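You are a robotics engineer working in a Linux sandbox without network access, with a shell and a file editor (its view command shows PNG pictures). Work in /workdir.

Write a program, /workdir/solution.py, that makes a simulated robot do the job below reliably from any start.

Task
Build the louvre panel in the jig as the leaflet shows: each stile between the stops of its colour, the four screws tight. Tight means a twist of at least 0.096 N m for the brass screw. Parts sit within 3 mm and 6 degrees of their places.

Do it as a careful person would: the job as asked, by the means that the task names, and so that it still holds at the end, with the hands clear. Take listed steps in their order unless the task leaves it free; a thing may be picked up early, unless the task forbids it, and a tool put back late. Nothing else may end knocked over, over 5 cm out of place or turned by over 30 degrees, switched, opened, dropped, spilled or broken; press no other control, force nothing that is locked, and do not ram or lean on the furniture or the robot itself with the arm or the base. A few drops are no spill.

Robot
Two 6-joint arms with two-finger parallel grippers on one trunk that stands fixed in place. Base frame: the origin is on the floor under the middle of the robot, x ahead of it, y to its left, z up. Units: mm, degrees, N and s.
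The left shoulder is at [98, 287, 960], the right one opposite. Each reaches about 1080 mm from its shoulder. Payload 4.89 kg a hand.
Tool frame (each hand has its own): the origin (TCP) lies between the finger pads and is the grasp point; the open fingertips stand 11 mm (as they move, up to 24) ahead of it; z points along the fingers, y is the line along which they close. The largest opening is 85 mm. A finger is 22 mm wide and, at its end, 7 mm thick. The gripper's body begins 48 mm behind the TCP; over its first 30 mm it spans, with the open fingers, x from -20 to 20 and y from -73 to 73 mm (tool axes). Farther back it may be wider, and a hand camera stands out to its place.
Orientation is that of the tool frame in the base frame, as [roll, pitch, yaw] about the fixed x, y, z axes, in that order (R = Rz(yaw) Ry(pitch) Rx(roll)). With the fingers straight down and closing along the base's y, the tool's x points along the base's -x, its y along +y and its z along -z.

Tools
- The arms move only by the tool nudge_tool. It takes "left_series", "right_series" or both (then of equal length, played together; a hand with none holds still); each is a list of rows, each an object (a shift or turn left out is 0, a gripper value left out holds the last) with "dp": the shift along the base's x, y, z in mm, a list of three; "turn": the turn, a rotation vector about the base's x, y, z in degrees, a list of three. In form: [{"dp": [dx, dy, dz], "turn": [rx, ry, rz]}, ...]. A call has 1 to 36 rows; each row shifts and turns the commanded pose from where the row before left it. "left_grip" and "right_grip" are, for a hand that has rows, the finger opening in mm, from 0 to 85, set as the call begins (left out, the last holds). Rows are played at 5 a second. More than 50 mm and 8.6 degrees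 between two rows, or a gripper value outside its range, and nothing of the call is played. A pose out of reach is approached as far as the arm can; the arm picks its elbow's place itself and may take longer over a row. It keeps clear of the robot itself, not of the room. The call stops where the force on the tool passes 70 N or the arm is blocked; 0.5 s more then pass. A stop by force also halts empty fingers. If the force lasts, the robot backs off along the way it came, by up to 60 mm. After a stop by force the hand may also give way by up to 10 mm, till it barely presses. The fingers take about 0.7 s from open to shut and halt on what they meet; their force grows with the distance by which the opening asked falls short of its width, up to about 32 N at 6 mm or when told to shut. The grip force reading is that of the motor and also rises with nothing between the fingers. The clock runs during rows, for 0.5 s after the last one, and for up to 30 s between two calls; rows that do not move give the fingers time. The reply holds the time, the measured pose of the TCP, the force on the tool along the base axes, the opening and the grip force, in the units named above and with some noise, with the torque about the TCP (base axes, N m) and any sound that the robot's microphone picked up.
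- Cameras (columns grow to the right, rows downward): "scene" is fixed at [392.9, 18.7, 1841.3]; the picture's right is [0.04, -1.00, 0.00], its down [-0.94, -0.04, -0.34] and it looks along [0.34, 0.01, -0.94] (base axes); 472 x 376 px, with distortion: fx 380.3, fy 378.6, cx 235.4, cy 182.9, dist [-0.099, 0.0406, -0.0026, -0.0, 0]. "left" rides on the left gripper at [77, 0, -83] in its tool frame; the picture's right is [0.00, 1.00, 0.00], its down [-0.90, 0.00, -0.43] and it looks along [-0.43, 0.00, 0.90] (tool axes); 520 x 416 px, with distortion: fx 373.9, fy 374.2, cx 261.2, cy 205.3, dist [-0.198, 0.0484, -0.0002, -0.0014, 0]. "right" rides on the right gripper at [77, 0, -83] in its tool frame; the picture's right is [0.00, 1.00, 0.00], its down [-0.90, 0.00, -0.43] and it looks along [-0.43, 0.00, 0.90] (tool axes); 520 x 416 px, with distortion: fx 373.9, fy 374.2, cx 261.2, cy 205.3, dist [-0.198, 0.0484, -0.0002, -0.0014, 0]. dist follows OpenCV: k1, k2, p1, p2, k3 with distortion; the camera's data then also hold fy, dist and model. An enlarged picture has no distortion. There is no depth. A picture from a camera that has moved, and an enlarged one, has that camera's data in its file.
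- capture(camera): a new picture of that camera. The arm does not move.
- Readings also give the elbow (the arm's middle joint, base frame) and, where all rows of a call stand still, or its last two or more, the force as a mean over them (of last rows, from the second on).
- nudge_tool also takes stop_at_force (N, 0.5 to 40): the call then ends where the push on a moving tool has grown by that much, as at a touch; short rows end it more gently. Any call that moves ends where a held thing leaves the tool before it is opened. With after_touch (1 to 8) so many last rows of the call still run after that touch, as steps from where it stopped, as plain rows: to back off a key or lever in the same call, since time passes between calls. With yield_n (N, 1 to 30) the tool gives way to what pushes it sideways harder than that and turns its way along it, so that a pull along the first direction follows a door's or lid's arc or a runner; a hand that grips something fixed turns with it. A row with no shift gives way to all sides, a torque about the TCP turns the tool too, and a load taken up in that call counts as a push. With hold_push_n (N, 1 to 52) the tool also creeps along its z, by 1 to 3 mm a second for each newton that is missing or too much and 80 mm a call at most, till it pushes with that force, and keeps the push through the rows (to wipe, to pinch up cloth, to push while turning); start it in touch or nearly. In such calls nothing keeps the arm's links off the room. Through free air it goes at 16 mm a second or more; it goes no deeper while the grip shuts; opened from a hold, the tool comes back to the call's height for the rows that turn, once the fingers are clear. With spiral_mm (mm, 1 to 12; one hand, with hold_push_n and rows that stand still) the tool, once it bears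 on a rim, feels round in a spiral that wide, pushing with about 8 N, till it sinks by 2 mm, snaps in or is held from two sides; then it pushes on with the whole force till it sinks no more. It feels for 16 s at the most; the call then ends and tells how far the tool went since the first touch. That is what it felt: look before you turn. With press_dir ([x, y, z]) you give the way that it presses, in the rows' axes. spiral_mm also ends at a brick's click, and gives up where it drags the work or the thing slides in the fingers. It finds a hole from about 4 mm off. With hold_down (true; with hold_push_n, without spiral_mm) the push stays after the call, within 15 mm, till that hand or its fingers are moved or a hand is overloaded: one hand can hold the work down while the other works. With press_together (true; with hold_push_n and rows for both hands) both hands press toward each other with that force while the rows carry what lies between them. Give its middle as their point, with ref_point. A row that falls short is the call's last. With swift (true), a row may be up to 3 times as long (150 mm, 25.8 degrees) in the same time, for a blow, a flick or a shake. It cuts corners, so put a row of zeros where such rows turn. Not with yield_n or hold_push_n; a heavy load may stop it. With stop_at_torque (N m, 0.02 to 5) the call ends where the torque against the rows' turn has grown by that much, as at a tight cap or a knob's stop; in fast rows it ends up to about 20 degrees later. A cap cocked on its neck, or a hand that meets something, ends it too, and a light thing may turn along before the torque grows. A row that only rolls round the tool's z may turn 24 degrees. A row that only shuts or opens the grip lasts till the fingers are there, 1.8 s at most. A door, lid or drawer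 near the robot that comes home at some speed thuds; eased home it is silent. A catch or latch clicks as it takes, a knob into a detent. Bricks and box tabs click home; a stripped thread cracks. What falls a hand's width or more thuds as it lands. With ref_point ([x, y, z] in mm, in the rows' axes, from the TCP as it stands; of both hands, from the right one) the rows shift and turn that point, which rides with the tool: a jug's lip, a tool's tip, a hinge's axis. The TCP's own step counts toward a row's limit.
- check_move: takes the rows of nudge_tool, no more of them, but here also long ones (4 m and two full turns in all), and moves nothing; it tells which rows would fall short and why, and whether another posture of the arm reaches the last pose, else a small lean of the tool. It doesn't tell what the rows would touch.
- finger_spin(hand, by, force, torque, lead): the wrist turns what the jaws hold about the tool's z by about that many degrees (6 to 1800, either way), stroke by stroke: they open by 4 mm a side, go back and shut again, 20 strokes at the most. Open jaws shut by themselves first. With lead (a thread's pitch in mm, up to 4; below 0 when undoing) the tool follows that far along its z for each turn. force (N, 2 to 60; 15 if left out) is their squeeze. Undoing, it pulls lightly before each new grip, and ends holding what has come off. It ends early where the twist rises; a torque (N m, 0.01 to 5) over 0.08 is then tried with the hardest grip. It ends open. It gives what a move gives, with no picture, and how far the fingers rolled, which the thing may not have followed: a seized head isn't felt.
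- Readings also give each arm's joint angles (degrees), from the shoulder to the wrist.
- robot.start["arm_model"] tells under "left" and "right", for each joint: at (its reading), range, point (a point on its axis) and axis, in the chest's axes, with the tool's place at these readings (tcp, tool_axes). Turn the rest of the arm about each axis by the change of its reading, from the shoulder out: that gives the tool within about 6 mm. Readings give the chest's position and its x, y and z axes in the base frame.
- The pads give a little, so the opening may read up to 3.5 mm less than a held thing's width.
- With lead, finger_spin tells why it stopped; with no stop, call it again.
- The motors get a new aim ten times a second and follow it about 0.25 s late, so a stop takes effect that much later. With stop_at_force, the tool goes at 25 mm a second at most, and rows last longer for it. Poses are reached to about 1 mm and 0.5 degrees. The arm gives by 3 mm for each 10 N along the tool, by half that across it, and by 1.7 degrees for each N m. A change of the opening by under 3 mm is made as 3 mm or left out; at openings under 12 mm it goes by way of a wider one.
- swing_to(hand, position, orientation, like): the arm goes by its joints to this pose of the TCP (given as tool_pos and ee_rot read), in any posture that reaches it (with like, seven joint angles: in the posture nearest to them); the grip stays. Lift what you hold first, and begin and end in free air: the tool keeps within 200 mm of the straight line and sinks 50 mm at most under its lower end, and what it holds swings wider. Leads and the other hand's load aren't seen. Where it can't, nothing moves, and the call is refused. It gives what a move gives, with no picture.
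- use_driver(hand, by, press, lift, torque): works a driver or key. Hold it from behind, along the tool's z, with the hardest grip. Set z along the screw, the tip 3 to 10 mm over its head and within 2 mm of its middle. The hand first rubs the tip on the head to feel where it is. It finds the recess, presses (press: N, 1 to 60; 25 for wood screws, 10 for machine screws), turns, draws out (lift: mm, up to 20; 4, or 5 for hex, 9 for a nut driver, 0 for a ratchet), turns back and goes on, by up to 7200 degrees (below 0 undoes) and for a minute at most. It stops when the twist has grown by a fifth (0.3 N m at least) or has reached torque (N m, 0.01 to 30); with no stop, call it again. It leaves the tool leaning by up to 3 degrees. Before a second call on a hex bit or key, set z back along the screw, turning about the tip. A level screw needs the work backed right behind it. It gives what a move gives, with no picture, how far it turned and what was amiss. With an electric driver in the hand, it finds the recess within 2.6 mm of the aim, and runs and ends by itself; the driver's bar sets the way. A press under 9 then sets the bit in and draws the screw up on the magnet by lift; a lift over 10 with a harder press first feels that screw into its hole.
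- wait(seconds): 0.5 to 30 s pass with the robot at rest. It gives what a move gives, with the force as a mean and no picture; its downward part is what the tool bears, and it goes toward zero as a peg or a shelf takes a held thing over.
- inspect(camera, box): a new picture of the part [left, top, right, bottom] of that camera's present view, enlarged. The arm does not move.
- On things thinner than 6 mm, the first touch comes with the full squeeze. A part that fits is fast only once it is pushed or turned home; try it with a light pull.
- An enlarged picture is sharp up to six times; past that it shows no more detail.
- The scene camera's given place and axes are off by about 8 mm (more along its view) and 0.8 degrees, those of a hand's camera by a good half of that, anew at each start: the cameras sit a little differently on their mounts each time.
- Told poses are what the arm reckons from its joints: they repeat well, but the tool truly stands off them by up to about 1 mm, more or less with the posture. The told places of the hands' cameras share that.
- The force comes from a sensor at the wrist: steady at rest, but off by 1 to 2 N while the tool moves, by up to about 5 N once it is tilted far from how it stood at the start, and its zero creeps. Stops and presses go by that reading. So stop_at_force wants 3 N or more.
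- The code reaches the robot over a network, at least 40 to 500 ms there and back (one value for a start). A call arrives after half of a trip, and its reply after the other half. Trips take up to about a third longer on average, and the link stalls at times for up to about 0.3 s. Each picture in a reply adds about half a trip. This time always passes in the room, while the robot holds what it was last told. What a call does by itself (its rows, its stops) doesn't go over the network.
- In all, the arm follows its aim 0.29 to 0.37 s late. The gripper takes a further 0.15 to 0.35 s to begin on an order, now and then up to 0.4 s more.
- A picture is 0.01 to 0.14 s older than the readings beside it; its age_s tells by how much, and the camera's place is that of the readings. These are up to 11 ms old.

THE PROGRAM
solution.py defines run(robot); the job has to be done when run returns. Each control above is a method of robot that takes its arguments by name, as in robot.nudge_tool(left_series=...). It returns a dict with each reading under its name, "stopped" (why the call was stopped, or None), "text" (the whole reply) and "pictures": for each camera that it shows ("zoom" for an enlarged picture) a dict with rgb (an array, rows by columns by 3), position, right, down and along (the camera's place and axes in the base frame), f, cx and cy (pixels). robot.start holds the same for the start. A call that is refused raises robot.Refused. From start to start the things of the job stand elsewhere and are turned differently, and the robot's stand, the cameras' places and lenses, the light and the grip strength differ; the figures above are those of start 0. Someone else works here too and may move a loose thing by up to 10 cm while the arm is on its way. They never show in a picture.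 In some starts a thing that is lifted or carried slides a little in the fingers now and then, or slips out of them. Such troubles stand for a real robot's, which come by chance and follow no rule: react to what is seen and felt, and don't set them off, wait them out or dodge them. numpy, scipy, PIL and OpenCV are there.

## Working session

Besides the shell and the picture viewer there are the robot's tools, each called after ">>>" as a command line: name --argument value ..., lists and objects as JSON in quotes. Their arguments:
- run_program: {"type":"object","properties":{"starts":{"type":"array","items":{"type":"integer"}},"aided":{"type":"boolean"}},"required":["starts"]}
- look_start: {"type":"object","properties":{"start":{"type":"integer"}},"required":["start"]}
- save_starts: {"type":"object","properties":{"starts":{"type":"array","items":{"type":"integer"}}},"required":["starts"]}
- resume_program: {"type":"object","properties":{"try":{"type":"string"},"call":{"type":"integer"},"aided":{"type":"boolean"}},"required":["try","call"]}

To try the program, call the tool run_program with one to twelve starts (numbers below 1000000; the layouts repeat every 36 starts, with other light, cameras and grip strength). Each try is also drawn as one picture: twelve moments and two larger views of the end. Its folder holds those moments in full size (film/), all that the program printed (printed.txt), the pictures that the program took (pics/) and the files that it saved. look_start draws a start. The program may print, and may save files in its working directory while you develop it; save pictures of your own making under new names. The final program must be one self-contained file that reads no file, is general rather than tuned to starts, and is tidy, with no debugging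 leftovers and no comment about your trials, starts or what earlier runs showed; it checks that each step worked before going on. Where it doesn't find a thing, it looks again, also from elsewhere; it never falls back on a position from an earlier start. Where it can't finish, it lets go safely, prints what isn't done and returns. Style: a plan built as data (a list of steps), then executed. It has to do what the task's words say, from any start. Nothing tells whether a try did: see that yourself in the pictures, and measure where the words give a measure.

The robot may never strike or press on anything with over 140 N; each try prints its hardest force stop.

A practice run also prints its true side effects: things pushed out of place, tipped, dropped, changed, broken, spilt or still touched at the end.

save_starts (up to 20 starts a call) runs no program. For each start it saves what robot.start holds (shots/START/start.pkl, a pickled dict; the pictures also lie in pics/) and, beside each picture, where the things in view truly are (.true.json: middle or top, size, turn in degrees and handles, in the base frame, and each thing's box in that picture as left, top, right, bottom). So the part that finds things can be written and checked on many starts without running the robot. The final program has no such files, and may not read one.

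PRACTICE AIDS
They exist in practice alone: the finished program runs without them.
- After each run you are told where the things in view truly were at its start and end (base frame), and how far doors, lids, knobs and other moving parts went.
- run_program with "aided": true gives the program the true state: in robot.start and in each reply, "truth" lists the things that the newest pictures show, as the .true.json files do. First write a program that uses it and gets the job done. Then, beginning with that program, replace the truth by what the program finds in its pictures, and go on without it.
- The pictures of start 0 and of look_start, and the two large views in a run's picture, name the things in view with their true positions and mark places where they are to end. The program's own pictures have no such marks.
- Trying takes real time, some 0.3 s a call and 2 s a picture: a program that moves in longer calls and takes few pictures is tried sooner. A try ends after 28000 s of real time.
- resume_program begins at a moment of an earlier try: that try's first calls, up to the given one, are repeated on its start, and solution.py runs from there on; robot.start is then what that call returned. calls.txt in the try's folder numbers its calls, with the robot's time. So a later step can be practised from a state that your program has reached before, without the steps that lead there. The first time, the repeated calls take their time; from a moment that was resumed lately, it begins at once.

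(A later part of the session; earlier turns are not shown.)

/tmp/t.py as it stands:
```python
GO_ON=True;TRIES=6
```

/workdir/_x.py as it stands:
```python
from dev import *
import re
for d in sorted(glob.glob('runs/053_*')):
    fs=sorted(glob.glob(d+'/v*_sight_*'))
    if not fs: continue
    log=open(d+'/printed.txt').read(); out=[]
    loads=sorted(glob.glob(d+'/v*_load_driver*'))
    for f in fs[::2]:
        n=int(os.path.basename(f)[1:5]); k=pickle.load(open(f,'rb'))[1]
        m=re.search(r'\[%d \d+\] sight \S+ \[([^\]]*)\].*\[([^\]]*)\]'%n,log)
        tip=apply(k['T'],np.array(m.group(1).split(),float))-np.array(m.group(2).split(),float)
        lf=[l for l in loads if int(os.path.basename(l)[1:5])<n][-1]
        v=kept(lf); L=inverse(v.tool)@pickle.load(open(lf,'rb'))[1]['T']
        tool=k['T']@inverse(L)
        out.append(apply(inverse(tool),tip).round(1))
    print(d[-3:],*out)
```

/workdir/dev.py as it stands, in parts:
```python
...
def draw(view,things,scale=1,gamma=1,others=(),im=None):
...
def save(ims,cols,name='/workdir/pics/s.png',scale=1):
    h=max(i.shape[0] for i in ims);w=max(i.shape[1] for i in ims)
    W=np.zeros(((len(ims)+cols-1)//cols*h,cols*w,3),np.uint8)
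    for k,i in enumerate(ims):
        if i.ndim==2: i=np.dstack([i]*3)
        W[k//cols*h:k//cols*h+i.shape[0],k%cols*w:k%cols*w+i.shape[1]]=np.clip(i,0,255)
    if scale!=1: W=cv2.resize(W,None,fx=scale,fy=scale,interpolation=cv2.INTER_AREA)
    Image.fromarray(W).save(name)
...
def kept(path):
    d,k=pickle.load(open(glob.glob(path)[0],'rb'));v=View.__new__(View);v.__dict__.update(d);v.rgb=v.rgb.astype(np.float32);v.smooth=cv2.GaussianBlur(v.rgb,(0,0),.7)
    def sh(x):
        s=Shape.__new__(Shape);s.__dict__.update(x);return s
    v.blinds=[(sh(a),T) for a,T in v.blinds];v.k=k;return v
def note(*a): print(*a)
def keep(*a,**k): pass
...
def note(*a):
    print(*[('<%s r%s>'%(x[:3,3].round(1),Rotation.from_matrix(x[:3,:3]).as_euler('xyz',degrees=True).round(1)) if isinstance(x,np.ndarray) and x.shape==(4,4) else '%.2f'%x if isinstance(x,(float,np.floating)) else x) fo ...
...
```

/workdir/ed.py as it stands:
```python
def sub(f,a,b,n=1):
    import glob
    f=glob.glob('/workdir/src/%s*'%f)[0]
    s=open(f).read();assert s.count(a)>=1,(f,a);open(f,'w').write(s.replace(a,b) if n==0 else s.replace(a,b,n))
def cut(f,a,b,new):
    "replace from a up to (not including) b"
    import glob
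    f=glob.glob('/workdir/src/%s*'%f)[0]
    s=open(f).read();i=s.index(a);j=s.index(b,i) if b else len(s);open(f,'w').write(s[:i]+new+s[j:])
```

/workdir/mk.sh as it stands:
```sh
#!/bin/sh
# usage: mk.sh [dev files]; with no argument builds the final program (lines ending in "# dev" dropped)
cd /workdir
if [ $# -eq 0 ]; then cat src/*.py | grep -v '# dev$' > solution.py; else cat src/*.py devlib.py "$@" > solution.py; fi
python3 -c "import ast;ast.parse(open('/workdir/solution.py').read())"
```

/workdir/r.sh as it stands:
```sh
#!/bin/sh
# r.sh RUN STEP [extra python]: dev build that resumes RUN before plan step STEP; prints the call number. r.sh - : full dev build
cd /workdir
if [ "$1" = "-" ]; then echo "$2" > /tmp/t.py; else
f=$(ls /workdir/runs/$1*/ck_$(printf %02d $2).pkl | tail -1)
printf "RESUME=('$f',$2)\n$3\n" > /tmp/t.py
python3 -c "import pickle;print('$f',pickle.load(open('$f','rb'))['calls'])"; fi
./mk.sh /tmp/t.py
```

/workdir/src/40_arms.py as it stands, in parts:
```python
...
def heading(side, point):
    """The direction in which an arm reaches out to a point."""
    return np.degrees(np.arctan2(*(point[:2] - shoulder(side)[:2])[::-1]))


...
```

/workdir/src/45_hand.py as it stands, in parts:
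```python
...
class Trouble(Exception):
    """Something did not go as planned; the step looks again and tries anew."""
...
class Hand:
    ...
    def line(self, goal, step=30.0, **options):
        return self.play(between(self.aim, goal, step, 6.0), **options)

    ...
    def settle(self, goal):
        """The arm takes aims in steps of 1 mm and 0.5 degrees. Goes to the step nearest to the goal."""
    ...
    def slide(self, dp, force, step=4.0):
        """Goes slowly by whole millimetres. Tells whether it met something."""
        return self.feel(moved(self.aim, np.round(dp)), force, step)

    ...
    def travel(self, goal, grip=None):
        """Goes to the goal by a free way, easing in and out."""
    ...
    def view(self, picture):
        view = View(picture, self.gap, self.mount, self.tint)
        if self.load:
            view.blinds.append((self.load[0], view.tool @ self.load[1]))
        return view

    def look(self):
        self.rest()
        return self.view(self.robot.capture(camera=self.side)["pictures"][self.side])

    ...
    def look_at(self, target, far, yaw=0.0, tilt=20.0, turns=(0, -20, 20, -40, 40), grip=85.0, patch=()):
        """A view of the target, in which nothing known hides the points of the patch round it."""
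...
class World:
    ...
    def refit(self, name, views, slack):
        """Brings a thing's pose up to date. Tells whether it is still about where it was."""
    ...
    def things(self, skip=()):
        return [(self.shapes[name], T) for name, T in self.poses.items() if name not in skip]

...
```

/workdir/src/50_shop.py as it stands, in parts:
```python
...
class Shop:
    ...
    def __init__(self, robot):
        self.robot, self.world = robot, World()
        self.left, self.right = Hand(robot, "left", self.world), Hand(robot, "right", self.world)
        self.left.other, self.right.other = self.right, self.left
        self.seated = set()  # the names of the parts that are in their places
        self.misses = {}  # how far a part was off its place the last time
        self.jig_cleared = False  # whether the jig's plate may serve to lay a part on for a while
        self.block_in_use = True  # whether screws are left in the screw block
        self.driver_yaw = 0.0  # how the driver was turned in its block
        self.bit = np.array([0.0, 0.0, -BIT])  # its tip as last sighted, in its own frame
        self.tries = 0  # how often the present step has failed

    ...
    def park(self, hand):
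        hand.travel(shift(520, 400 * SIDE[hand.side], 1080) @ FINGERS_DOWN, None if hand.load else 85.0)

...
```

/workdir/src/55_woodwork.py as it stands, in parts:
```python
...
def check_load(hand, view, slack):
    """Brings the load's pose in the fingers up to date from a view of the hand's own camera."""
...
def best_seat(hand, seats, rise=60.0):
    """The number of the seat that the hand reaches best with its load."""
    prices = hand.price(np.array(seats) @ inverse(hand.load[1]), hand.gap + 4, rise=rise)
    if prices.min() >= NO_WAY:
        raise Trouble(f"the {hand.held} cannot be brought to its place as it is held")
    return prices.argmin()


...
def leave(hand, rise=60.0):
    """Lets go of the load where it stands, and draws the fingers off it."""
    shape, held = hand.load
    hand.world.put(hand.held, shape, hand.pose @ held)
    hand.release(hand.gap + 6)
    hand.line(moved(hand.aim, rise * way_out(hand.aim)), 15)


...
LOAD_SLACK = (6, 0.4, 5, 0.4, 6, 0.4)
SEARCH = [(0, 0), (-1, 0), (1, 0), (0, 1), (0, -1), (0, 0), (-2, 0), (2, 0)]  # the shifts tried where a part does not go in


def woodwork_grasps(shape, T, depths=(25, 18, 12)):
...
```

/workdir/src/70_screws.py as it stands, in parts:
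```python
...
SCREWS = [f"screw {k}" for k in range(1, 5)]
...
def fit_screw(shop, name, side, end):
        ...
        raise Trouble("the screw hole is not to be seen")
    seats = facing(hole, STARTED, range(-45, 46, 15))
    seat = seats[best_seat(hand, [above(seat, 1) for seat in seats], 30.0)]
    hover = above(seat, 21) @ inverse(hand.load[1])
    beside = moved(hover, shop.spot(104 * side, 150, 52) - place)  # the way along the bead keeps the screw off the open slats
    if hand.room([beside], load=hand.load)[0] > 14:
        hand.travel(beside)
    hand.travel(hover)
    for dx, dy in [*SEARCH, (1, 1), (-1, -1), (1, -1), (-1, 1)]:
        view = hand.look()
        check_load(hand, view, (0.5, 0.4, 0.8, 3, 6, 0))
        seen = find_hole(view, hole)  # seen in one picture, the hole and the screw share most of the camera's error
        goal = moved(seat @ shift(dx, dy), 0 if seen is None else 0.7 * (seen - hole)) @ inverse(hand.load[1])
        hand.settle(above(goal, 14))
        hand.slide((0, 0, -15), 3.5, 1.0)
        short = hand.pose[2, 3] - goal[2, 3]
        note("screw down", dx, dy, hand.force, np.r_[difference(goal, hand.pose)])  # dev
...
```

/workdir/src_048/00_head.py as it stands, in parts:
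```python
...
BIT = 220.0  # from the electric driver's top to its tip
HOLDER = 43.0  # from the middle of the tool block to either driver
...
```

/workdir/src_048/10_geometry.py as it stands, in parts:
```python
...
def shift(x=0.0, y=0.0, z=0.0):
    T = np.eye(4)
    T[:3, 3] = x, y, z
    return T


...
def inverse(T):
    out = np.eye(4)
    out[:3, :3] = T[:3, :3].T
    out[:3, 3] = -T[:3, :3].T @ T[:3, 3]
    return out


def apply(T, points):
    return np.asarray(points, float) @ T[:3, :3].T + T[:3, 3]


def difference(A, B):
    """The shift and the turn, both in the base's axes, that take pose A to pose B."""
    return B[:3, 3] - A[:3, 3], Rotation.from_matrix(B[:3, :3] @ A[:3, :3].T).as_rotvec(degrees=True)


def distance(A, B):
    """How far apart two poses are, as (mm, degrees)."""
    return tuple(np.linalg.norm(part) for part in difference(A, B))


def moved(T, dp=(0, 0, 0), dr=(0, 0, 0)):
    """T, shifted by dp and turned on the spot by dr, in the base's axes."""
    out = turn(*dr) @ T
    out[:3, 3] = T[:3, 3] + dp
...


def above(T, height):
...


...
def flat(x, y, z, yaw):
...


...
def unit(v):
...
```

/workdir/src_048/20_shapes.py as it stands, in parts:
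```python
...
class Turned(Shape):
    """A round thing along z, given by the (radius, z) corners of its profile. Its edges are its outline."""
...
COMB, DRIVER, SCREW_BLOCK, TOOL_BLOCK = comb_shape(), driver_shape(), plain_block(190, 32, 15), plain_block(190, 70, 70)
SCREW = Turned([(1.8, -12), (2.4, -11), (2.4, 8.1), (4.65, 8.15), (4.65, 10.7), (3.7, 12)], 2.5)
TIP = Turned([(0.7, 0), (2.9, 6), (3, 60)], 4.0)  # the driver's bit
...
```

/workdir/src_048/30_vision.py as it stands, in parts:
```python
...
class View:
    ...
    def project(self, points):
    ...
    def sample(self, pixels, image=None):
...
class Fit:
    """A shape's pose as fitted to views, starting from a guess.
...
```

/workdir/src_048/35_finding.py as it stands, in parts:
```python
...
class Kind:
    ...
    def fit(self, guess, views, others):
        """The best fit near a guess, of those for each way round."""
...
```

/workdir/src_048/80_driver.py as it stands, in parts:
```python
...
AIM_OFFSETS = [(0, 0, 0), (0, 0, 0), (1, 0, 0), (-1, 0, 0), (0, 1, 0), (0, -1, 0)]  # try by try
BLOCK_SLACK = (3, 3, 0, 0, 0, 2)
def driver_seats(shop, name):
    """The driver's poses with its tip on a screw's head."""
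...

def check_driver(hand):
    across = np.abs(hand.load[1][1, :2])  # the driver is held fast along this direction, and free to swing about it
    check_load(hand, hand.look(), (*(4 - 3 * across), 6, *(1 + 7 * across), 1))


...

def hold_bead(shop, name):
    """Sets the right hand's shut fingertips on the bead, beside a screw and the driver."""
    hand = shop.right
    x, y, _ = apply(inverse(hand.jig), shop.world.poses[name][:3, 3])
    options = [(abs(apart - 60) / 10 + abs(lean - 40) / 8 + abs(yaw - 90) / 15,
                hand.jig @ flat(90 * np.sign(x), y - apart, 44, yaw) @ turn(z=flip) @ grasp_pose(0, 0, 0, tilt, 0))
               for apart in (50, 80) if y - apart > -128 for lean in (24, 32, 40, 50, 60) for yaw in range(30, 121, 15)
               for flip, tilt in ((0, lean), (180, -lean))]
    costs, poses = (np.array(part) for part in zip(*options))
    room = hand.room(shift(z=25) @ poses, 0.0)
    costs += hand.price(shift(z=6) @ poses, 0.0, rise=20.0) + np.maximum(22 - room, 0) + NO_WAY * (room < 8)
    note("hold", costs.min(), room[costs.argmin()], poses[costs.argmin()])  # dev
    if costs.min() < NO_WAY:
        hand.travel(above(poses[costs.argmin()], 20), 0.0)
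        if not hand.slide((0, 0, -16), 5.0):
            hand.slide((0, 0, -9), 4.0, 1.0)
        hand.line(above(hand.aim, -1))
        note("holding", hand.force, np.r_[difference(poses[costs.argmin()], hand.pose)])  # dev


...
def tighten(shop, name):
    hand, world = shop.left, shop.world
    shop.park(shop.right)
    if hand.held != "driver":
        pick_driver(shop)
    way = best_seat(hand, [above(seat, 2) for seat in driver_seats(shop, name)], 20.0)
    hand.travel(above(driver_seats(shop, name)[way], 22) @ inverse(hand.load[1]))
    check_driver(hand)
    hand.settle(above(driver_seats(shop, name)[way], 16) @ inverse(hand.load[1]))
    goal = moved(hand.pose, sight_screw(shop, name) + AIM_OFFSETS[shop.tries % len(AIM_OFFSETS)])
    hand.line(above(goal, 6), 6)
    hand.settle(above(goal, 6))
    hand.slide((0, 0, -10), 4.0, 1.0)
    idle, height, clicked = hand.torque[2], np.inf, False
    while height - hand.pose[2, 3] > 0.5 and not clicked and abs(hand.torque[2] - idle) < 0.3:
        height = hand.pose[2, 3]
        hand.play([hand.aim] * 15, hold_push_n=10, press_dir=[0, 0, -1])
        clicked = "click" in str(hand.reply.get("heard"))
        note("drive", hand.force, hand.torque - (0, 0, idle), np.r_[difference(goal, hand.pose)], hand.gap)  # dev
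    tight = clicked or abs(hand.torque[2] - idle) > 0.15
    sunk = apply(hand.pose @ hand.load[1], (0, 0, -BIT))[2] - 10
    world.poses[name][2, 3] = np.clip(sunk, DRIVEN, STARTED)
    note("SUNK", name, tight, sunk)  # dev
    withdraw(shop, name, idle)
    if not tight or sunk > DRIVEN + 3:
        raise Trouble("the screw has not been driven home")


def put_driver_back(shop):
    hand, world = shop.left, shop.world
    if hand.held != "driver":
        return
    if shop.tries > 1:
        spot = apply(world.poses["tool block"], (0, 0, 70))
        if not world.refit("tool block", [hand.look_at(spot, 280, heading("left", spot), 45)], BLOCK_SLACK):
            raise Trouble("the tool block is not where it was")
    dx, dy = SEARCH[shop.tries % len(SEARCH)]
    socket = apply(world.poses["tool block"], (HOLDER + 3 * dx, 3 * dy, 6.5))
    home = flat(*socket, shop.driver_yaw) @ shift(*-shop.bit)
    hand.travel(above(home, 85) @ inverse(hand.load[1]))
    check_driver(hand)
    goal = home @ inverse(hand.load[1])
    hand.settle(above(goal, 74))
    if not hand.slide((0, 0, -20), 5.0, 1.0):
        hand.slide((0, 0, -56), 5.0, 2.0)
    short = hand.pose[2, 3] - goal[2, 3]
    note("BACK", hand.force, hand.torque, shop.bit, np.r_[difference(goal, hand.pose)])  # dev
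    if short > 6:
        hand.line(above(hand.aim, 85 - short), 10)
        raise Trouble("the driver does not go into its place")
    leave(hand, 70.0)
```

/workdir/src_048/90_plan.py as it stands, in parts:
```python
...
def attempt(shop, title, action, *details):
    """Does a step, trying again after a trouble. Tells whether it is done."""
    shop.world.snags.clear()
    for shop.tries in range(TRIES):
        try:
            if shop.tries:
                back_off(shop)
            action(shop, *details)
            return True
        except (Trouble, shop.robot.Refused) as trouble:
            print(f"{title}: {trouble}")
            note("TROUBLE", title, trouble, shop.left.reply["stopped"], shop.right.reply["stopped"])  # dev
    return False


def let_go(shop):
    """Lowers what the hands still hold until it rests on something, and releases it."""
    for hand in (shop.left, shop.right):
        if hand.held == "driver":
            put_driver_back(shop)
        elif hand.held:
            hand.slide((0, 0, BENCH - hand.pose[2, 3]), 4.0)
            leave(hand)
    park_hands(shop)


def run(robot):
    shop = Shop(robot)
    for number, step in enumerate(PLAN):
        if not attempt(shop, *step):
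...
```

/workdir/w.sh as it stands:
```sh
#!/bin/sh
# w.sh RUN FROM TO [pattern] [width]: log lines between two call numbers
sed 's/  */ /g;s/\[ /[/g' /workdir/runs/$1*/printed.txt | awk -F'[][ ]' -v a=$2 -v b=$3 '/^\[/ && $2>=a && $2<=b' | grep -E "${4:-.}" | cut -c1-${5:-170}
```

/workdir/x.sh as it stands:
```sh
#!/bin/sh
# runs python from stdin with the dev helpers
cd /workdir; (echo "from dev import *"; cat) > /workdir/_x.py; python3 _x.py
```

```bash
cd /workdir && cp -r src src_053 && cat ed.py && python3 - <<'E'
from ed import *
cut('80','def check_driver(hand):','def hold_bead','''def check_driver(shop):
    """The left camera sees the driver's body but not its tip, so as a rule only a large slide is taken from its view."""
    hand = shop.left
    load, across = hand.load, np.abs(hand.load[1][1, :2])  # the driver is held fast along this direction, and free to swing about it
    check_load(hand, hand.look(), (*(4 - 3 * across), 6, *(1 + 7 * across), 1))
    x, y, z = apply(inverse(load[1]) @ hand.load[1], (0, 0, -BIT))
    if np.hypot(x, y) < 12 and abs(z + BIT) < 3.5 and shop.tries % 3 < 2:
        hand.load = load


def sight_screw(shop, name):
    """The way from the bit's tip to the screw's head, as the right camera sees the two from two sides.

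    This also shows how far the driver has swung in the fingers."""
    left, world = shop.left, shop.world
    screw, guess = world.poses[name], left.pose @ left.load[1] @ shift(z=-BIT)
    views = [shop.right.look_at(apply(screw, (0, 0, 22)), 200, yaw, 50, (0, -15, 15)) for yaw in (25, 95)]
    [keep("sight", view, T=guess @ shift(z=BIT), screw=screw) for view in views]  # dev
    tip = Fit(TIP, guess, views, (7, 7, 3, 1, 1, 0))
    head = Fit(SCREW, screw, views, (2.5, 2.5, 2.5, 1, 1, 0), world.things(skip=(name,)))
    note("sight", tip.share, (inverse(guess) @ tip.pose)[:3, 3], tip.spread, head.share, difference(screw, head.pose)[0])  # dev
    if min(tip.share, head.share) < 0.5:
        raise Trouble("the bit and the screw are not to be seen")
    thought, seen = apply(inverse(left.pose), [guess[:3, 3], tip.pose[:3, 3] + difference(head.pose, screw)[0]])
    left.load = DRIVER, moved(np.eye(4), dr=np.degrees(np.cross(unit(thought), unit(seen)))) @ left.load[1]
    return apply(head.pose, (0, 0, 12)) - tip.pose[:3, 3]


def aim_driver(shop, name):
    """Brings the bit over a screw and sights it. Tells the hand's pose that sets the tip on the screw's head."""
    hand, seats = shop.left, driver_seats(shop, name)
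    seat = seats[best_seat(hand, [above(seat, 2) for seat in seats], 20.0)]
    hand.travel(above(seat, 22) @ inverse(hand.load[1]))
    check_driver(shop)
    hand.settle(above(seat, 16) @ inverse(hand.load[1]))
    return moved(hand.pose, sight_screw(shop, name))


''')
cut('80','    way = best_seat(hand, [above(seat, 2) for seat in driver_seats','    hand.line(above(goal, 6), 6)','''    goal = moved(aim_driver(shop, name), AIM_OFFSETS[shop.tries % len(AIM_OFFSETS)])
''')
cut('80','    if shop.tries > 1:\n        spot',None,'''    if shop.tries:
        spot = apply(world.poses["tool block"], (0, 0, 70))
        if not world.refit("tool block", [hand.look_at(spot, 280, heading("left", spot), 45)], BLOCK_SLACK):
            raise Trouble("the tool block is not where it was")
    if shop.tries % 2:
        aim_driver(shop, SCREWS[-1])
    shop.park(shop.right)
    home = flat(*apply(world.poses["tool block"], (HOLDER, 0, 6.5 + BIT)), shop.driver_yaw)
    hand.travel(above(home, 85) @ inverse(hand.load[1]))
    check_driver(shop)
    for dx, dy in WIDE_SEARCH:
        goal = home @ shift(3 * dx, 3 * dy) @ inverse(hand.load[1])
        hand.settle(above(goal, 72))
        hand.slide((0, 0, -18), 5.0, 1.0)
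        for _ in range(4):  # once in the socket, the bit may rub
            if 3 < hand.pose[2, 3] - goal[2, 3] < 60:
                hand.slide((0, 0, goal[2, 3] + 1 - hand.pose[2, 3]), 10.0, 2.0)
        short = hand.pose[2, 3] - goal[2, 3]
        note("BACK", dx, dy, hand.force, hand.torque, np.r_[difference(goal, hand.pose)])  # dev
        if short < 6:
            return leave(hand, 70.0)
        hand.line(above(hand.aim, 72 - short), 10)
    raise Trouble("the driver does not go into its place")
''')
sub('50','''        self.bit = np.array([0.0, 0.0, -BIT])  # its tip as last sighted, in its own frame
''','')
sub('70','[*SEARCH, (1, 1), (-1, -1), (1, -1), (-1, 1)]','WIDE_SEARCH')
sub('55','''  # the shifts tried where a part does not go in
''','''  # the shifts tried where a part does not go in
WIDE_SEARCH = [*SEARCH, (1, 1), (-1, -1), (1, -1), (-1, 1), (0, 2), (0, -2)]
''')
E
./r.sh - "TRIES=6" ; ./x.sh <<E
rng=np.random.default_rng(0)
res=[]
for d in sorted(glob.glob('runs/053_*')):
    fs=sorted(glob.glob(d+'/v*_sight_*'))
    for a,b in zip(fs[::2],fs[1::2]):
        k=pickle.load(open(a,'rb'))[1]; views=[kept(a),kept(b)]
        g=k['T']@shift(z=-BIT)
        ref=Fit(TIP,g,views,(4,4,3,1,1,0))
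        row=[ref.share]
        for r in (0,6,10,14,18):
            an=rng.uniform(0,6.3)
            f=Fit(TIP,moved(ref.pose,(r*np.cos(an),r*np.sin(an),rng.normal(0,1.5))),views,(7,7,3,1,1,0))
            row+=[f.share,np.linalg.norm(f.pose[:2,3]-ref.pose[:2,3])]
        res.append(row)
res=np.array(res)
print(res[:,0].min())
for i in range(5):
    s,e=res[:,1+2*i],res[:,2+2*i]; print(i,(e<0.6).mean(),'bad accepted',[(round(a,2),round(b,1)) for a,b in zip(s,e) if b>0.6 and a>=.5],'rejected',(s<.5).sum())
E
```

```text
def sub(f,a,b,n=1):
    import glob
    f=glob.glob('/workdir/src/%s*'%f)[0]
    s=open(f).read();assert s.count(a)>=1,(f,a);open(f,'w').write(s.replace(a,b) if n==0 else s.replace(a,b,n))
def cut(f,a,b,new):
    "replace from a up to (not including) b"
    import glob
    f=glob.glob('/workdir/src/%s*'%f)[0]
    s=open(f).read();i=s.index(a);j=s.index(b,i) if b else len(s);open(f,'w').write(s[:i]+new+s[j:])
0.5756926784827607
0 0.9523809523809523 bad accepted [(np.float64(0.65), np.float64(5.1)), (np.float64(0.7), np.float64(0.9))] rejected 0
1 0.8809523809523809 bad accepted [(np.float64(0.59), np.float64(0.9)), (np.float64(0.66), np.float64(6.2)), (np.float64(0.61), np.float64(6.3)), (np.float64(0.76), np.float64(1.0)), (np.float64(0.71), np.float64(1.0))] rejected 0
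2 0.09523809523809523 bad accepted [(np.float64(0.51), np.float64(2.5)), (np.float64(0.61), np.float64(12.5)), (np.float64(0.52), np.float64(6.3)), (np.float64(0.63), np.float64(6.1)), (np.float64(0.73), np.float64(7.5)), (np.float64(0.6), np.float64(6.9)), (np.float64(0.7), np.float64(6.8)), (np.float64(0.7), np.float64(6.1)), (np.float64(0.58), np.float64(6.2)), (np.float64(0.7), np.float64(4.8)), (np.float64(0.54), np.float64(7.9)), (np.float64(0.63), np.float64(7.9)), (np.float64(0.59), np.float64(6.2)), (np.float64(0.56), np.float64(6.9)), (np.float64(0.58), np.float64(6.0)), (np.float64(0.71), np.float64(6.2)), (np.float64(0.7), np.float64(6.2)), (np.float64(0.57), np.float64(16.8)), (np.float64(0.64), np.float64(6.9)), (np.float64(0.63), np.float64(4.7)), (np.float64(0.67), np.float64(6.4)), (np.float64(0.55), np.float64(6.7)), (np.float64(0.59), np.float64(6.2)), (np.float64(0.66), np.float64(6.2)), (np.float64(0.57), np.float64(6.6)), (np.float64(0.6), np.float64(5.9)), (np.float64(0.66), np.float64(5.9)), (np.float64(0.75), np.float64(6.2)), (np.float64(0.6), np.float64(7.9)), (np.float64(0.61), np.float64(6.3)), (np.float64(0.6), np.float64(6.1)), (np.float64(0.67), np.float64(6.3)), (np.float64(0.57), np.float64(4.7)), (np.float64(0.64), np.float64(6.1)), (np.float64(0.68), np.float64(6.3)), (np.float64(0.55), np.float64(6.6)), (np.float64(0.58), np.float64(6.7)), (np.float64(0.55), np.float64(4.4))] rejected 0
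3 0.0 bad accepted [(np.float64(0.59), np.float64(8.1)), (np.float64(0.64), np.float64(12.6)), (np.float64(0.54), np.float64(7.0)), (np.float64(0.65), np.float64(10.5)), (np.float64(0.62), np.float64(11.5)), (np.float64(0.58), np.float64(9.2)), (np.float64(0.53), np.float64(10.7)), (np.float64(0.53), np.float64(7.9)), (np.float64(0.53), np.float64(7.0)), (np.float64(0.52), np.float64(12.3)), (np.float64(0.5), np.float64(6.9)), (np.float64(0.64), np.float64(7.1)), (np.float64(0.58), np.float64(6.4)), (np.float64(0.58), np.float64(7.0)), (np.float64(0.59), np.float64(10.0)), (np.float64(0.52), np.float64(7.4)), (np.float64(0.58), np.float64(16.8)), (np.float64(0.53), np.float64(6.3)), (np.float64(0.57), np.float64(10.0)), (np.float64(0.52), np.float64(13.6)), (np.float64(0.54), np.float64(10.3)), (np.float64(0.54), np.float64(13.7)), (np.float64(0.57), np.float64(6.3)), (np.float64(0.56), np.float64(6.2)), (np.float64(0.55), np.float64(11.7)), (np.float64(0.57), np.float64(7.9)), (np.float64(0.52), np.float64(6.2)), (np.float64(0.56), np.float64(6.7)), (np.float64(0.6), np.float64(6.2)), (np.float64(0.58), np.float64(6.1)), (np.float64(0.58), np.float64(7.2)), (np.float64(0.6), np.float64(6.3)), (np.float64(0.51), np.float64(6.8)), (np.float64(0.6), np.float64(6.6)), (np.float64(0.64), np.float64(6.9)), (np.float64(0.63), np.float64(6.2))] rejected 6
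4 0.0 bad accepted [(np.float64(0.55), np.float64(11.3)), (np.float64(0.53), np.float64(18.2)), (np.float64(0.54), np.float64(20.9)), (np.float64(0.53), np.float64(16.3)), (np.float64(0.6), np.float64(16.8)), (np.float64(0.56), np.float64(13.1)), (np.float64(0.51), np.float64(14.2)), (np.float64(0.56), np.float64(15.2)), (np.float64(0.58), np.float64(21.3)), (np.float64(0.52), np.float64(14.1)), (np.float64(0.5), np.float64(12.0))] rejected 31
```

```bash
cd /workdir && ./x.sh <<E
import time
ims=[]
t=time.time();n=0
for d in sorted(glob.glob('runs/053_*')+glob.glob('runs/048_*')):
    fs=sorted(glob.glob(d+'/v*_sight_*'),key=lambda f:int(f.split('_')[-1][:-4])); out=[]
    for a,b in zip(fs[::2],fs[1::2]):
        k=pickle.load(open(a,'rb'))[1]; views=[kept(a),kept(b)]
        g=k['T']@shift(z=-BIT);n+=1
        ref=Fit(TIP,g,views,(4,4,3,1,1,0))
        fits=sorted((Fit(TIP,g@shift(x,y),views,(5,5,3,1,1,0)) for x in (-9,0,9) for y in (-9,0,9)),key=lambda f:-f.share)
        sec=max(f.share for f in fits if distance(f.pose,fits[0].pose)[0]>2.5)
        e=np.linalg.norm((ref.pose-fits[0].pose)[:2,3])
        out.append('%.2f/%.2f%s'%(fits[0].share,sec,'(%.1f)'%e if e>.7 else ''))
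        if fits[0].share-sec<0.06 or e>2:
            for v in views:
                c=v.project(fits[0].pose[:3,3][None])[0]; im=draw(v,[(TIP,fits[0].pose)],3); x,y=(c*3).astype(int)
                ims.append(np.pad(im,((200,200),(200,200),(0,0)))[y+100:y+460,x+100:x+300])
    print(d[-3:],*out)
print((time.time()-t)/n); save(ims[:16],8)
E
```

```text
109 0.76/0.72 0.83/0.71
111 0.77/0.70 0.76/0.67 0.79/0.65 0.88/0.70
114 0.72/0.65 0.77/0.64 0.75/0.69 0.87/0.65
124 0.66/0.66 0.66/0.65(6.9) 0.79/0.68 0.86/0.70
125 0.76/0.72(6.1) 0.62/0.60(0.9) 0.68/0.65 0.83/0.69
127 0.76/0.63 0.69/0.69(10.9) 0.82/0.66 0.87/0.66
128
129 0.76/0.68(6.4) 0.74/0.60 0.77/0.59 0.75/0.71
130
133 0.71/0.60 0.65/0.58 0.71/0.65 0.69/0.65
140 0.73/0.69 0.66/0.64(6.4) 0.74/0.70 0.78/0.67
141 0.64/0.63 0.66/0.66(7.7) 0.75/0.61(2.7) 0.67/0.66(0.8)
146 0.60/0.57(0.9) 0.65/0.63 0.68/0.59(4.4) 0.72/0.68
148 0.75/0.72 0.75/0.70 0.84/0.72 0.86/0.70
149 0.67/0.56 0.77/0.63 0.64/0.55 0.74/0.60
151 0.71/0.70(7.1) 0.78/0.64 0.75/0.69
152 0.80/0.64 0.68/0.63 0.77/0.64 0.84/0.70
153 0.75/0.68 0.75/0.71 0.80/0.63
154 0.78/0.69 0.81/0.68 0.72/0.65 0.84/0.76
155 0.68/0.59 0.68/0.65 0.73/0.67 0.92/0.73
156
157 0.62/0.58 0.68/0.46 0.78/0.66 0.78/0.62
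158 0.74/0.74(6.1) 0.83/0.70 0.76/0.63 0.85/0.68
159 0.70/0.67(6.3) 0.72/0.68 0.71/0.64(6.3) 0.77/0.73
0.17289954721927642
```

View /workdir/pics/s.png

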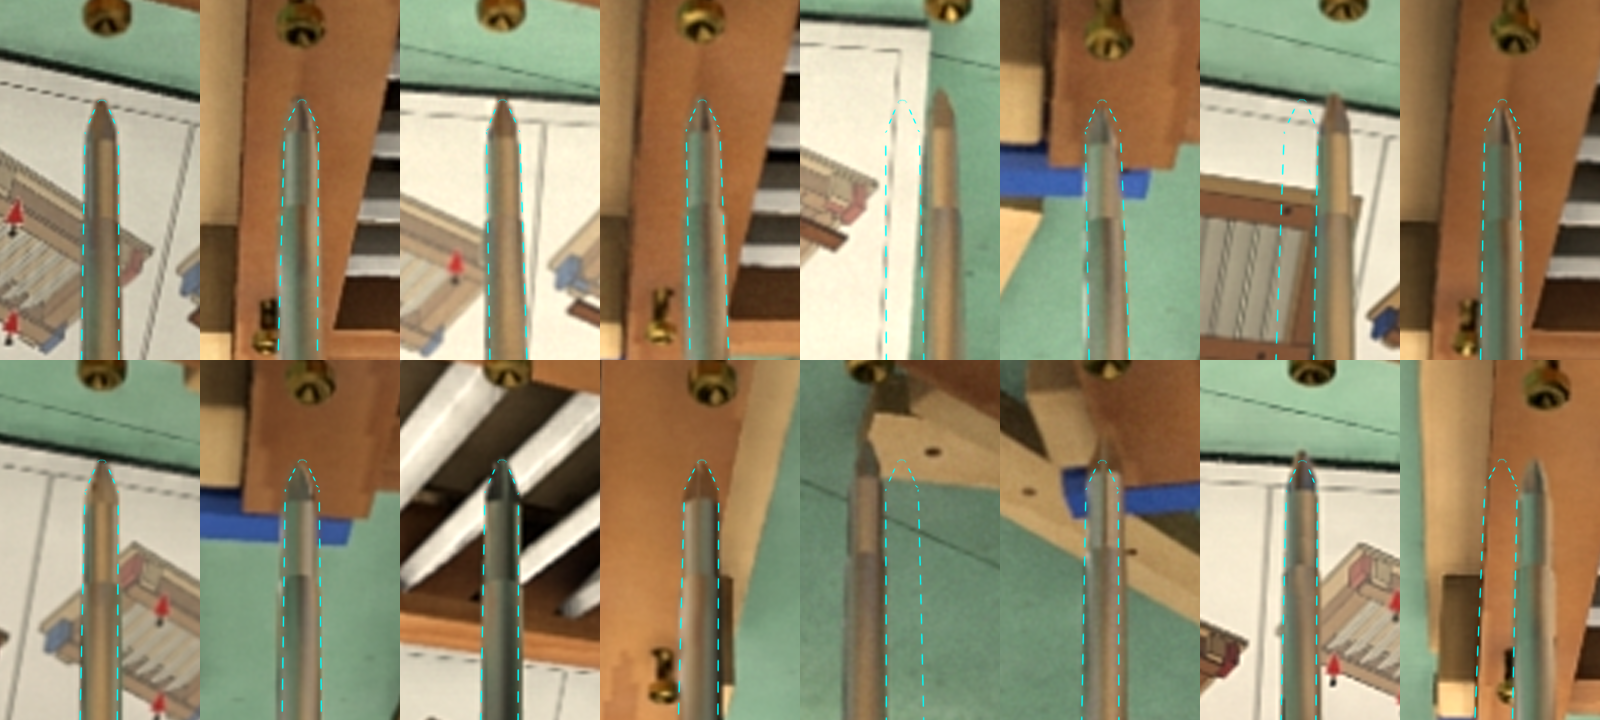

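```bash
cd /workdir && sed -n '/^class Turned/,/^def /p' src/20_shapes.py | head -32; sed -n '/^class Trace/,/^class Fit/p' src/30_vision.py; ./x.sh <<E
cases=[]
for d in sorted(glob.glob('runs/053_*')+glob.glob('runs/048_*')):
    fs=sorted(glob.glob(d+'/v*_sight_*'),key=lambda f:int(f.split('_')[-1][:-4]))
    for a,b in zip(fs[::2],fs[1::2]):
        k=pickle.load(open(a,'rb'))[1]; views=[kept(a),kept(b)]
        cases.append((Fit(TIP,k['T']@shift(z=-BIT),views,(4,4,3,1,1,0)).pose,views))
for r1,r2,h in [(2.9,3,22),(2.7,3,22),(2.5,3,22),(2.5,2.9,22),(2.4,2.8,22),(2.5,2.9,18),(2.5,2.9,26),(2.3,2.9,22)]:
    S=Turned([(0.7,0),(r1,6),(r1,h),(r2,h+.3),(r2,60)],4.0)
    s=[Fit(S,T,v,(1,1,1,1,1,0)).share for T,v in cases]; print(r1,r2,h,np.mean(s).round(3),np.min(s).round(2))
E
```

```text
class Turned(Shape):
    """A round thing along z, given by the (radius, z) corners of its profile. Its edges are its outline."""

    def __init__(self, profile, piece):
        self.profile, self.piece = np.array(profile, float), piece
        spans = [(max(a[0], b[0]), a[1], b[1]) for a, b in zip(profile, profile[1:]) if b[1] - a[1] > 0.1]
        super().__init__([], [[(-r, r), (-r, r), (low, high)] for r, low, high in spans])

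    def pieces(self, eye):
        edges, (radii, zs) = [], self.profile.T
        for r, z in self.profile:
            edges += circle(0, 0, z, r, max(12, round(6.3 * r / self.piece)))
        for (r, low), (s, high) in zip(self.profile, self.profile[1:]):
            touch = (r + (s - r) / (high - low) * (eye[2] - low)) / max(np.hypot(*eye[:2]), 1e-6)
            for a in np.arctan2(eye[1], eye[0]) + np.array([-1, 1]) * np.arccos(np.clip(touch, -1, 1)):
                edges += [((r * np.cos(a), r * np.sin(a), low), (s * np.cos(a), s * np.sin(a), high))] * int(abs(touch) < 1)
        cut = Shape(edges, [], self.piece)
        ways = (cut.mids - eye) / np.linalg.norm(cut.mids - eye, axis=1, keepdims=True)
        spots = cut.mids[:, None] + ways[:, None] * np.linspace(-1, 1, 161)[:, None] * np.ptp(zs)
        depth = np.interp(spots[..., 2], zs, radii, 0, 0) - np.hypot(spots[..., 0], spots[..., 1])
        depth = np.minimum(depth, np.minimum(spots[..., 2] - zs[0], zs[-1] - spots[..., 2]))
        outer = depth.max(1) < 0.1
        return cut.mids[outer], cut.halves[outer]


class Rounded(Shape):
    """A shape whose first box has rounded edges. These show only where they form its outline."""
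    RADIUS = 6.0

    def pieces(self, eye):
        edges, core = [], np.array([self.low[0] + self.RADIUS, self.high[0] - self.RADIUS])
        for axis, ends in itertools.product(range(3), itertools.product((0, 1), repeat=2)):
class Trace:
    """The visible edge pieces of a shape in a view, and how the picture changes across each."""
    STEP = 0.5

    def __init__(self, view, shape, T, others, reach):
        self.view = view
        points, halves = shape.pieces(apply(inverse(T), view.pose[:3, 3]))
        mids, halves = apply(T, points), halves @ T[:3, :3].T
        keep = view.sees(mids - halves, others, shape) & view.sees(mids + halves, others, shape)
        along = view.project(mids + halves) - view.project(mids - halves)
        length = np.linalg.norm(along, axis=1)
        keep &= length > 1.0
        self.points = points[keep]
        self.owners = shape.owners[shape.meets(apply(inverse(T), view.pose[:3, 3]), shape.mids, -0.15) == 1][keep] if type(shape) is Shape else None  # dev
        self.pixels, along = view.project(mids[keep]), along[keep]
        self.normals = along[:, ::-1] * [-1, 1] / length[keep, None]
        self.worth = np.sqrt(np.minimum(length[keep] / 10, 1.0))
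        self.offsets = np.arange(-reach - 3, reach + 3.1, self.STEP)
        self.change = self.score = np.zeros((0, len(self.offsets)))
        if keep.any():
            self.read_profiles(along)

    def read_profiles(self, along):
        spots = (self.pixels[:, None, None] + along[:, None, None] * np.linspace(-0.45, 0.45, 7)[:, None, None]
                 + self.normals[:, None, None] * self.offsets[:, None])
        colours = self.view.sample(spots.reshape(-1, len(self.offsets), 2))
        colours = colours.reshape(len(self.pixels), 7, -1, 3).mean(1)
        self.change = np.linalg.norm(gaussian_filter1d(colours, 1.0, axis=1, order=1), axis=2) / self.STEP
        floor = 2.0 + 0.02 * colours.mean(2)
        ridge = self.change - gaussian_filter1d(self.change, 5.0, axis=1)
        self.score = np.clip(2.2 * ridge / (self.change + floor), 0, 1)

    def predict(self, T, camera=None):
        """How far, across its edge and in pixels, each piece would lie from where it was traced."""
        local = apply(inverse(self.view.pose if camera is None else camera) @ T, self.points)
        return np.sum((self.view.pixels(local) - self.pixels) * self.normals, 1)

    def match(self, expected, width):
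        """The edge nearest to each expected offset: its offset, and how much it counts."""
        c = self.change
        peaks = np.zeros_like(c)
        peaks[:, 1:-1] = (c[:, 1:-1] >= c[:, :-2]) & (c[:, 1:-1] > c[:, 2:])
        merit = peaks * self.score * np.exp(-0.5 * ((self.offsets - expected[:, None]) / width) ** 2)
        rows, k = np.arange(len(c)), np.clip(merit.argmax(1), 1, c.shape[1] - 2)
        a, b, d = c[rows, k - 1], c[rows, k], c[rows, k + 1]
        fraction = np.clip(0.5 * (a - d) / np.minimum(a - 2 * b + d, -1e-6), -0.5, 0.5)
        strength = np.where(merit[rows, k] > 0.02, np.minimum(self.score[rows, k] / 0.5, 1.0), 0.0)
        return self.offsets[k] + fraction * self.STEP, strength * self.worth


def slopes(predict, size):
    """The Jacobian of predict at zero."""
    base = predict(np.zeros(size))
    return np.stack([(predict(d) - base) / 0.05 for d in np.eye(size) * 0.05], 1)


def best_on_grid(traces, jacobians, slack):
    """The change within the slack that lays most edge pieces on edges. Tries the three loosest ways."""
    spread = np.array([np.percentile(np.abs(column), 90) for column in np.vstack(jacobians).T]) * slack
    ways = np.argsort(-spread)[:3]
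    counts = np.clip(np.ceil(spread[ways] / 1.5), 1, 14).astype(int)
    blur = max(0.8, 0.55 * (spread[ways] / counts).max())
    grid = np.zeros((np.prod(2 * counts + 1), 6), np.float32)
    grid[:, ways] = list(itertools.product(*[np.linspace(-1, 1, 2 * n + 1) for n in counts]))
    total = -0.002 * sum(len(t.points) for t in traces) * np.sum(grid ** 2, 1)
    grid *= slack
    for trace, J in zip(traces, jacobians):
        table = gaussian_filter1d(trace.score, blur / trace.STEP, axis=1) * trace.worth[:, None]
        index = (grid @ J.T.astype(np.float32) - trace.offsets[0]) / trace.STEP + 0.5
        index = np.clip(index, 0, table.shape[1] - 1).astype(np.int32)
        total += table[np.arange(len(table)), index].sum(1)
    return grid[total.argmax()].astype(float)


class Fit:
2.9 3 22 0.752 0.59
2.7 3 22 0.742 0.59
2.5 3 22 0.712 0.56
2.5 2.9 22 0.678 0.5
2.4 2.8 22 0.641 0.44
2.5 2.9 18 0.686 0.52
2.5 2.9 26 0.673 0.49
2.3 2.9 22 0.649 0.47
```

```bash
cd /workdir && ./x.sh <<E
def stands_out(view,T):
    across=unit(np.cross(T[:3,2],T[:3,3]-view.pose[:3,3]))
    spots=apply(T,[(0,0,z) for z in range(6,61,2)])[:,None]+np.array([-4.6,-1.6,0,1.6,4.6])[:,None]*across
    c=view.sample(view.project(spots))
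    return np.sqrt(np.linalg.norm(c[:,1:4,None]-c[:,None,::4],axis=3).min(2)).mean()
rng=np.random.default_rng(0);ims=[]
for d in sorted(glob.glob('runs/053_*')+glob.glob('runs/048_*')):
    fs=sorted(glob.glob(d+'/v*_sight_*'),key=lambda f:int(f.split('_')[-1][:-4])); out=[]
    for a,b in zip(fs[::2],fs[1::2]):
        k=pickle.load(open(a,'rb'))[1]; views=[kept(a),kept(b)]
        g=k['T']@shift(z=-BIT)
        ref=Fit(TIP,g,views,(4,4,3,1,1,0))
        g=ref.pose@shift(*rng.uniform(-10,10,2),0)
        m=lambda f:f.share*np.prod([stands_out(v,f.pose) for v in views])
        fits=sorted((Fit(TIP,g@shift(x,y),views,(4,4,3,1,1,0)) for x in (-14,-7,0,7,14) for y in (-14,-7,0,7,14)),key=lambda f:-m(f))
        sec=max(m(f) for f in fits if np.linalg.norm((f.pose-fits[0].pose)[:2,3])>2.5)
        e=np.linalg.norm((ref.pose-fits[0].pose)[:2,3])
        out.append('%.0f/%.0f%s'%(m(fits[0]),sec,'(%.1f)'%e if e>.7 else ''))
        if e>1:
            for v in views:
                c=v.project(fits[0].pose[:3,3][None])[0]; im=draw(v,[(TIP,fits[0].pose)],3); x,y=(c*3).astype(int)
                ims.append(np.pad(im,((200,200),(200,200),(0,0)))[y+100:y+460,x+100:x+300])
    print(d[-3:],*out)
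if ims: save(ims[:16],8)
E
```

```text
109 58/45 42/15
111 54/40 33/18 43/27 46/23
114 64/46 48/23 58/35 60/23
124 60/38 43/25 56/34 65/33
125 54/32 46/18 53/32 65/30
127 36/24 34/14 40/28 39/21
128
129 63/60 63/36 65/38 62/39
130
133 42/31 37/24 31/22(2.0) 38/24
140 58/37 36/17(1.2) 53/31 51/31(2.2)
141 45/31 58/52 50/38(1.5) 52/29
146 44/31(0.8) 32/32(6.2) 32/30 45/33
148 54/46 45/30 51/31 60/32
149 33/23 37/16 42/23 42/23
151 46/30 43/23 37/32
152 36/22 32/20 53/37 51/23
153 32/22 35/20 37/24
154 49/30 37/20 44/27 50/26
155 30/20 33/23 65/38 58/36
156
157 32/23 27/15 34/25 34/19
158 35/20 35/16 36/25 45/22
159 52/33 38/18 54/32 54/37
```

```bash
cd /workdir && python3 - <<'E'
from ed import *
sub('80','def sight_screw(shop, name):','''def find_tip(views, guess):
    """The fit of the bit's end. Its edges mirror what is behind them, so it also has to stand out from what lies either side."""
    def contrast(view, T):
        across = unit(np.cross(T[:3, 2], T[:3, 3] - view.pose[:3, 3]))
        spots = apply(T, [(0, 0, z) for z in range(6, 61, 2)])[:, None] + np.outer([-4.6, -1.6, 0, 1.6, 4.6], across)
        colours = view.sample(view.project(spots))
        return np.sqrt(np.linalg.norm(colours[:, 1:4, None] - colours[:, None, ::4], axis=3).min(2)).mean()

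    fits = [Fit(TIP, guess @ shift(x, y), views, (4, 4, 3, 1, 1, 0)) for x, y in itertools.product(range(-14, 15, 7), repeat=2)]
    return max(fits, key=lambda fit: fit.share * np.prod([contrast(view, fit.pose) for view in views]) / (30 + distance(guess, fit.pose)[0]))


def sight_screw(shop, name):''')
sub('80','tip = Fit(TIP, guess, views, (7, 7, 3, 1, 1, 0))','tip = find_tip(views, guess)')
E
./w.sh 053_start151 590 606 . 170; echo; ./w.sh 053_start151 700 790 . 170; echo;  ./w.sh 053_start153 660 722 . 170
```

```text
[590 1307] refit screw block 0.98 0.94 <[880.8 247. 740. ] r[-0. -0. 77.7]> [0.33 0.16 0. 0. -0. -0.01]
[590 1307] standing [0.56 0.81 0.97 0.28]
[590 1307] grasp screw 1 3.45 9.00 19.00 <[-4.2 -2. 29.6] r[180. 22. -155.]>
[594 1314] refit screw 1 1.00 1.00 <[876.5 222.9 756. ] r[-0. 0. -13.6]> [0.73 0.2 -0. -0.03 0.04 0. ]
[597 1321] gripped 8.80 [-0.54 0.96 0.68] [-0.17 -1.05 -0.26 0.07 -0.23 -0.1 ]
[600 1326] STOP nudge_tool stopped in row 6 (left hand): the held thing left the tool; the commanded pose is now the measured one
[602 1328] TROUBLE stand screw 1 in its hole the screw 1 has slipped out of the left hand None None

[701 1542] refit screw 3 0.87 0.83 <[865.4 173.6 756. ] r[-0. 0. -17.]> [0.33 0.29 -0. -0.03 0.04 -0. ]
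[703 1547] gripped 8.80 [-1.15 0.53 1.14] [-0.04 -0.07 -0.74 0.15 0.03 -0.04]
[709 1558] load 8.80 0.96 0.74 [0.06 -0.18 0.03 -1.15 -2.23 -0.01]
[709 1558] hole 1.00 0.31 [0.66 0.29 0. ]
[713 1567] screw down 0 0 [-1.3 1.4 1.1] [0.3 -0.53 1.25 -0.13 -0.22 -0.12]
[717 1572] STANDS screw 3 0.89 1.00 [-0.41 0.72 -0.21] 0.07
[718 1575] DONE 17 stand screw 3 in its hole tries 0 cpu 38.57
[721 1579] hole 1.00 0.27 [0.03 0.09 -0. ]
[724 1585] refit screw block 0.98 0.94 <[880.9 246.9 740. ] r[-0. -0. 77.7]> [0.08 0.12 0. 0. -0. -0. ]
[724 1585] standing [0.37 0.02 0.33 0.31]
[727 1590] loose [0.97 0.92 880. 127. 743. ] [0.28 0.25 873. 114. 755. ] [0. 0. 807. 52. 755.] [0. 0. 840. 52. 755.] [0. 0. 824. 51. 755.]
[730 1598] lying [0.76 880. 128. 743. ] [0.28 876. 114. 755. ]
[730 1598] grasp screw 4 100.00
[730 1598] grasp screw 4 6.61 9.00 19.00 <[-19.6 -0. 12.4] r[-180. -83. -0.]>
[734 1612] refit screw 4 0.95 0.93 <[880. 126.4 743. ] r[-4.9 83. 75. ]> [0.2 -1.29 -0.15 0. 0. -0.03]
[738 1621] gripped 8.80 [-0.97 0.97 0.96] [-0.26 0.54 1.39 0.22 -0.04 -0.01]
[741 1629] STOP nudge_tool stopped in row 16 (left hand): the held thing left the tool; the commanded pose is now the measured one
[743 1631] TROUBLE stand screw 4 in its hole the screw 4 has slipped out of the left hand None None
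[749 1641] STANDS screw 4 0.15 0.00 [0.89 -0.38 0.05] 0.26
[749 1641] hole 0.92 0.27 [0.13 0.09 -0. ]
[758 1656] found driver <[783.7 467.9 966.1] r[-0.1 -0. -154. ]>
[758 1656] tool block 0.89 <[745.9 450.4 740. ] r[0. 0. 26.2]>
[758 1656] found comb <[709.1 237. 740. ] r[0. 0. 90.4]>
[758 1656] found screw block <[880.7 247.2 740. ] r[-0. 0. 77.7]>
[761 1666] loose [0.57 0.2 847. 241. 743. ]
[764 1670] loose [0.39 0.36 846. 240. 743. ]
[767 1675] loose
[770 1680] loose [0.82 0.66 854. 241. 743. ] [0.86 0.49 873. 90. 798. ]
[773 1686] lying [0.39 842. 247. 744. ]
[776 1694] lying
[779 1707] loose [0.43 0.3 793. 456. 970. ] [0.4 0.3 764. 478. 970. ] [0. 0. 880. 351. 743.] [0. 0. 914. 510. 743.] [0. 0. 952. 439. 743.]
[782 1713] loose
[785 1718] loose [0. 0. 874. 87. 755.] [0. 0. 906. -139. 743.]
[788 1724] loose [0. 0. 866. -187. 755.] [0. 0. 884. -185. 755.] [0. 0. 846. -190. 755.]
[789 1724] TROUBLE stand screw 4 in its hole no screw is to be seen None None

[660 1222] set down screw 4 [-0.8 -0.9 0.8] <[698.8 360.2 743.8] r[1.9 82.7 -72.8]>
[665 1233] lying [1. 698. 360. 743.] [0.28 702. 342. 744. ]
[665 1233] grasp screw 4 2.22 9.00 19.00 <[-15.2 0. 26.3] r[180. 23. 180.]>
[669 1241] refit screw 4 0.99 0.97 <[699.4 359.2 743.5] r[-2.1 83. -75. ]> [1.05 -1.24 0.18 0. -0.01 -0.12]
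[674 1249] gripped 8.80 [-0.11 2.07 1.58] [-0.02 0.75 -0.35 0.18 0.1 0.23]
[677 1256] STOP nudge_tool stopped in row 17 (left hand): the held thing left the tool; the commanded pose is now the measured one
[679 1257] TROUBLE stand screw 4 in its hole the screw 4 has slipped out of the left hand None None
[685 1265] STANDS screw 4 0.28 0.00 [0.8 -0.49 0.04] 0.26
[685 1265] hole 0.92 0.26 [0.13 0.36 -0. ]
[694 1275] found driver <[883.9 415.1 966.1] r[-0.3 0.1 -165.3]>
[694 1275] tool block 0.80 <[842.7 405.7 740. ] r[0. 0. 14.6]>
[694 1275] found comb <[713.8 192.9 740. ] r[0. 0. 92.9]>
[694 1275] found screw block <[869.3 204.5 740. ] r[-0. 0. 87.]>
[697 1283] loose [0.62 0.58 667. 39. 797. ] [0.49 0.35 666. 63. 756. ]
[700 1287] lying
[703 1291] loose
[706 1295] loose [0.38 0.37 890. 411. 969. ] [0.34 0.31 864. 402. 969. ] [0.29 0.28 880. 423. 970. ] [0. 0. 878. 507. 743.] [0. 0. 974. 531. 743.]
[709 1299] loose
[712 1303] loose [0.34 0.3 812. 386. 941. ] [0. 0. 926. 426. 813.] [0. 0. 914. 446. 813.] [0. 0. 881. 441. 862.]
[715 1308] loose
[718 1312] loose [0. 0. 879. 35. 755.] [0. 0. 891. -231. 755.]
[721 1316] loose [0.56 0.47 878. -476. 743. ] [0.51 0.36 887. -440. 743. ] [0. 0. 906. -129. 743.] [0. 0. 906. -208. 743.] [0. 0. 897. -232. 755.]
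[722 1316] TROUBLE stand screw 4 in its hole no screw is to be seen None None
```

```bash
cd /workdir && f(){ grep -E "^\[($2)\]" runs/$1/replies.txt | sed 's/right_[a-z_ ]*: [^;]*;//g;s/left_joint[^;]*;//;s/left_elbow[^;]*;//;s/chest[^;]*;//g;s/left joints[^;]*;//;s/left_//g;s/  */ /g;s/clock[^;]*;//;s/finger_gap[^;]*; gripper_force[^;]*;//' | cut -c1-150; echo; }; f 053_start151 '740|741'; f 053_start153 '676|677'; ./x.sh <<E
ims=[kept(f).rgb for p in ['053_start151/v0761*','053_start151/v0770*','053_start151/v0773*','053_start153/v0697*','053_start153/v0700*','053_start153/v0718*'] for f in glob.glob('runs/'+p)]
save(ims,3,scale=1.2)
E
```

```text
[740] {'series': 1} |  tool_pos: [881.3, 136.5, 795.2] ; ee_rot: [179.4, -0.2, 79.9] ; ft_force: [-0.8, 0.7, -0.1] ; torque: [-0.12, -0.1, 0.01] ;  ch
[741] {'series': 34} |  tool_pos: [866.9, 249.3, 811.3] ; ee_rot: [179.8, 0.7, 167.6] ; ft_force: [-0.8, 0.4, -0.2] ; torque: [-0.06, -0.11, 0.03] ;  

[676] {'series': 1} |  tool_pos: [706.6, 336.8, 791.0] ; ee_rot: [-179.4, -60.2, 106.8] ; ft_force: [-0.1, 2.2, 0.5] ; torque: [-0.17, -0.1, 0.1] ;  c
[677] {'series': 20} |  tool_pos: [656.5, 100.6, 848.7] ; ee_rot: [167.4, 13.1, 165.0] ; ft_force: [-0.8, -1.1, 0.2] ; torque: [0.17, -0.08, 0.01] ;  
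```

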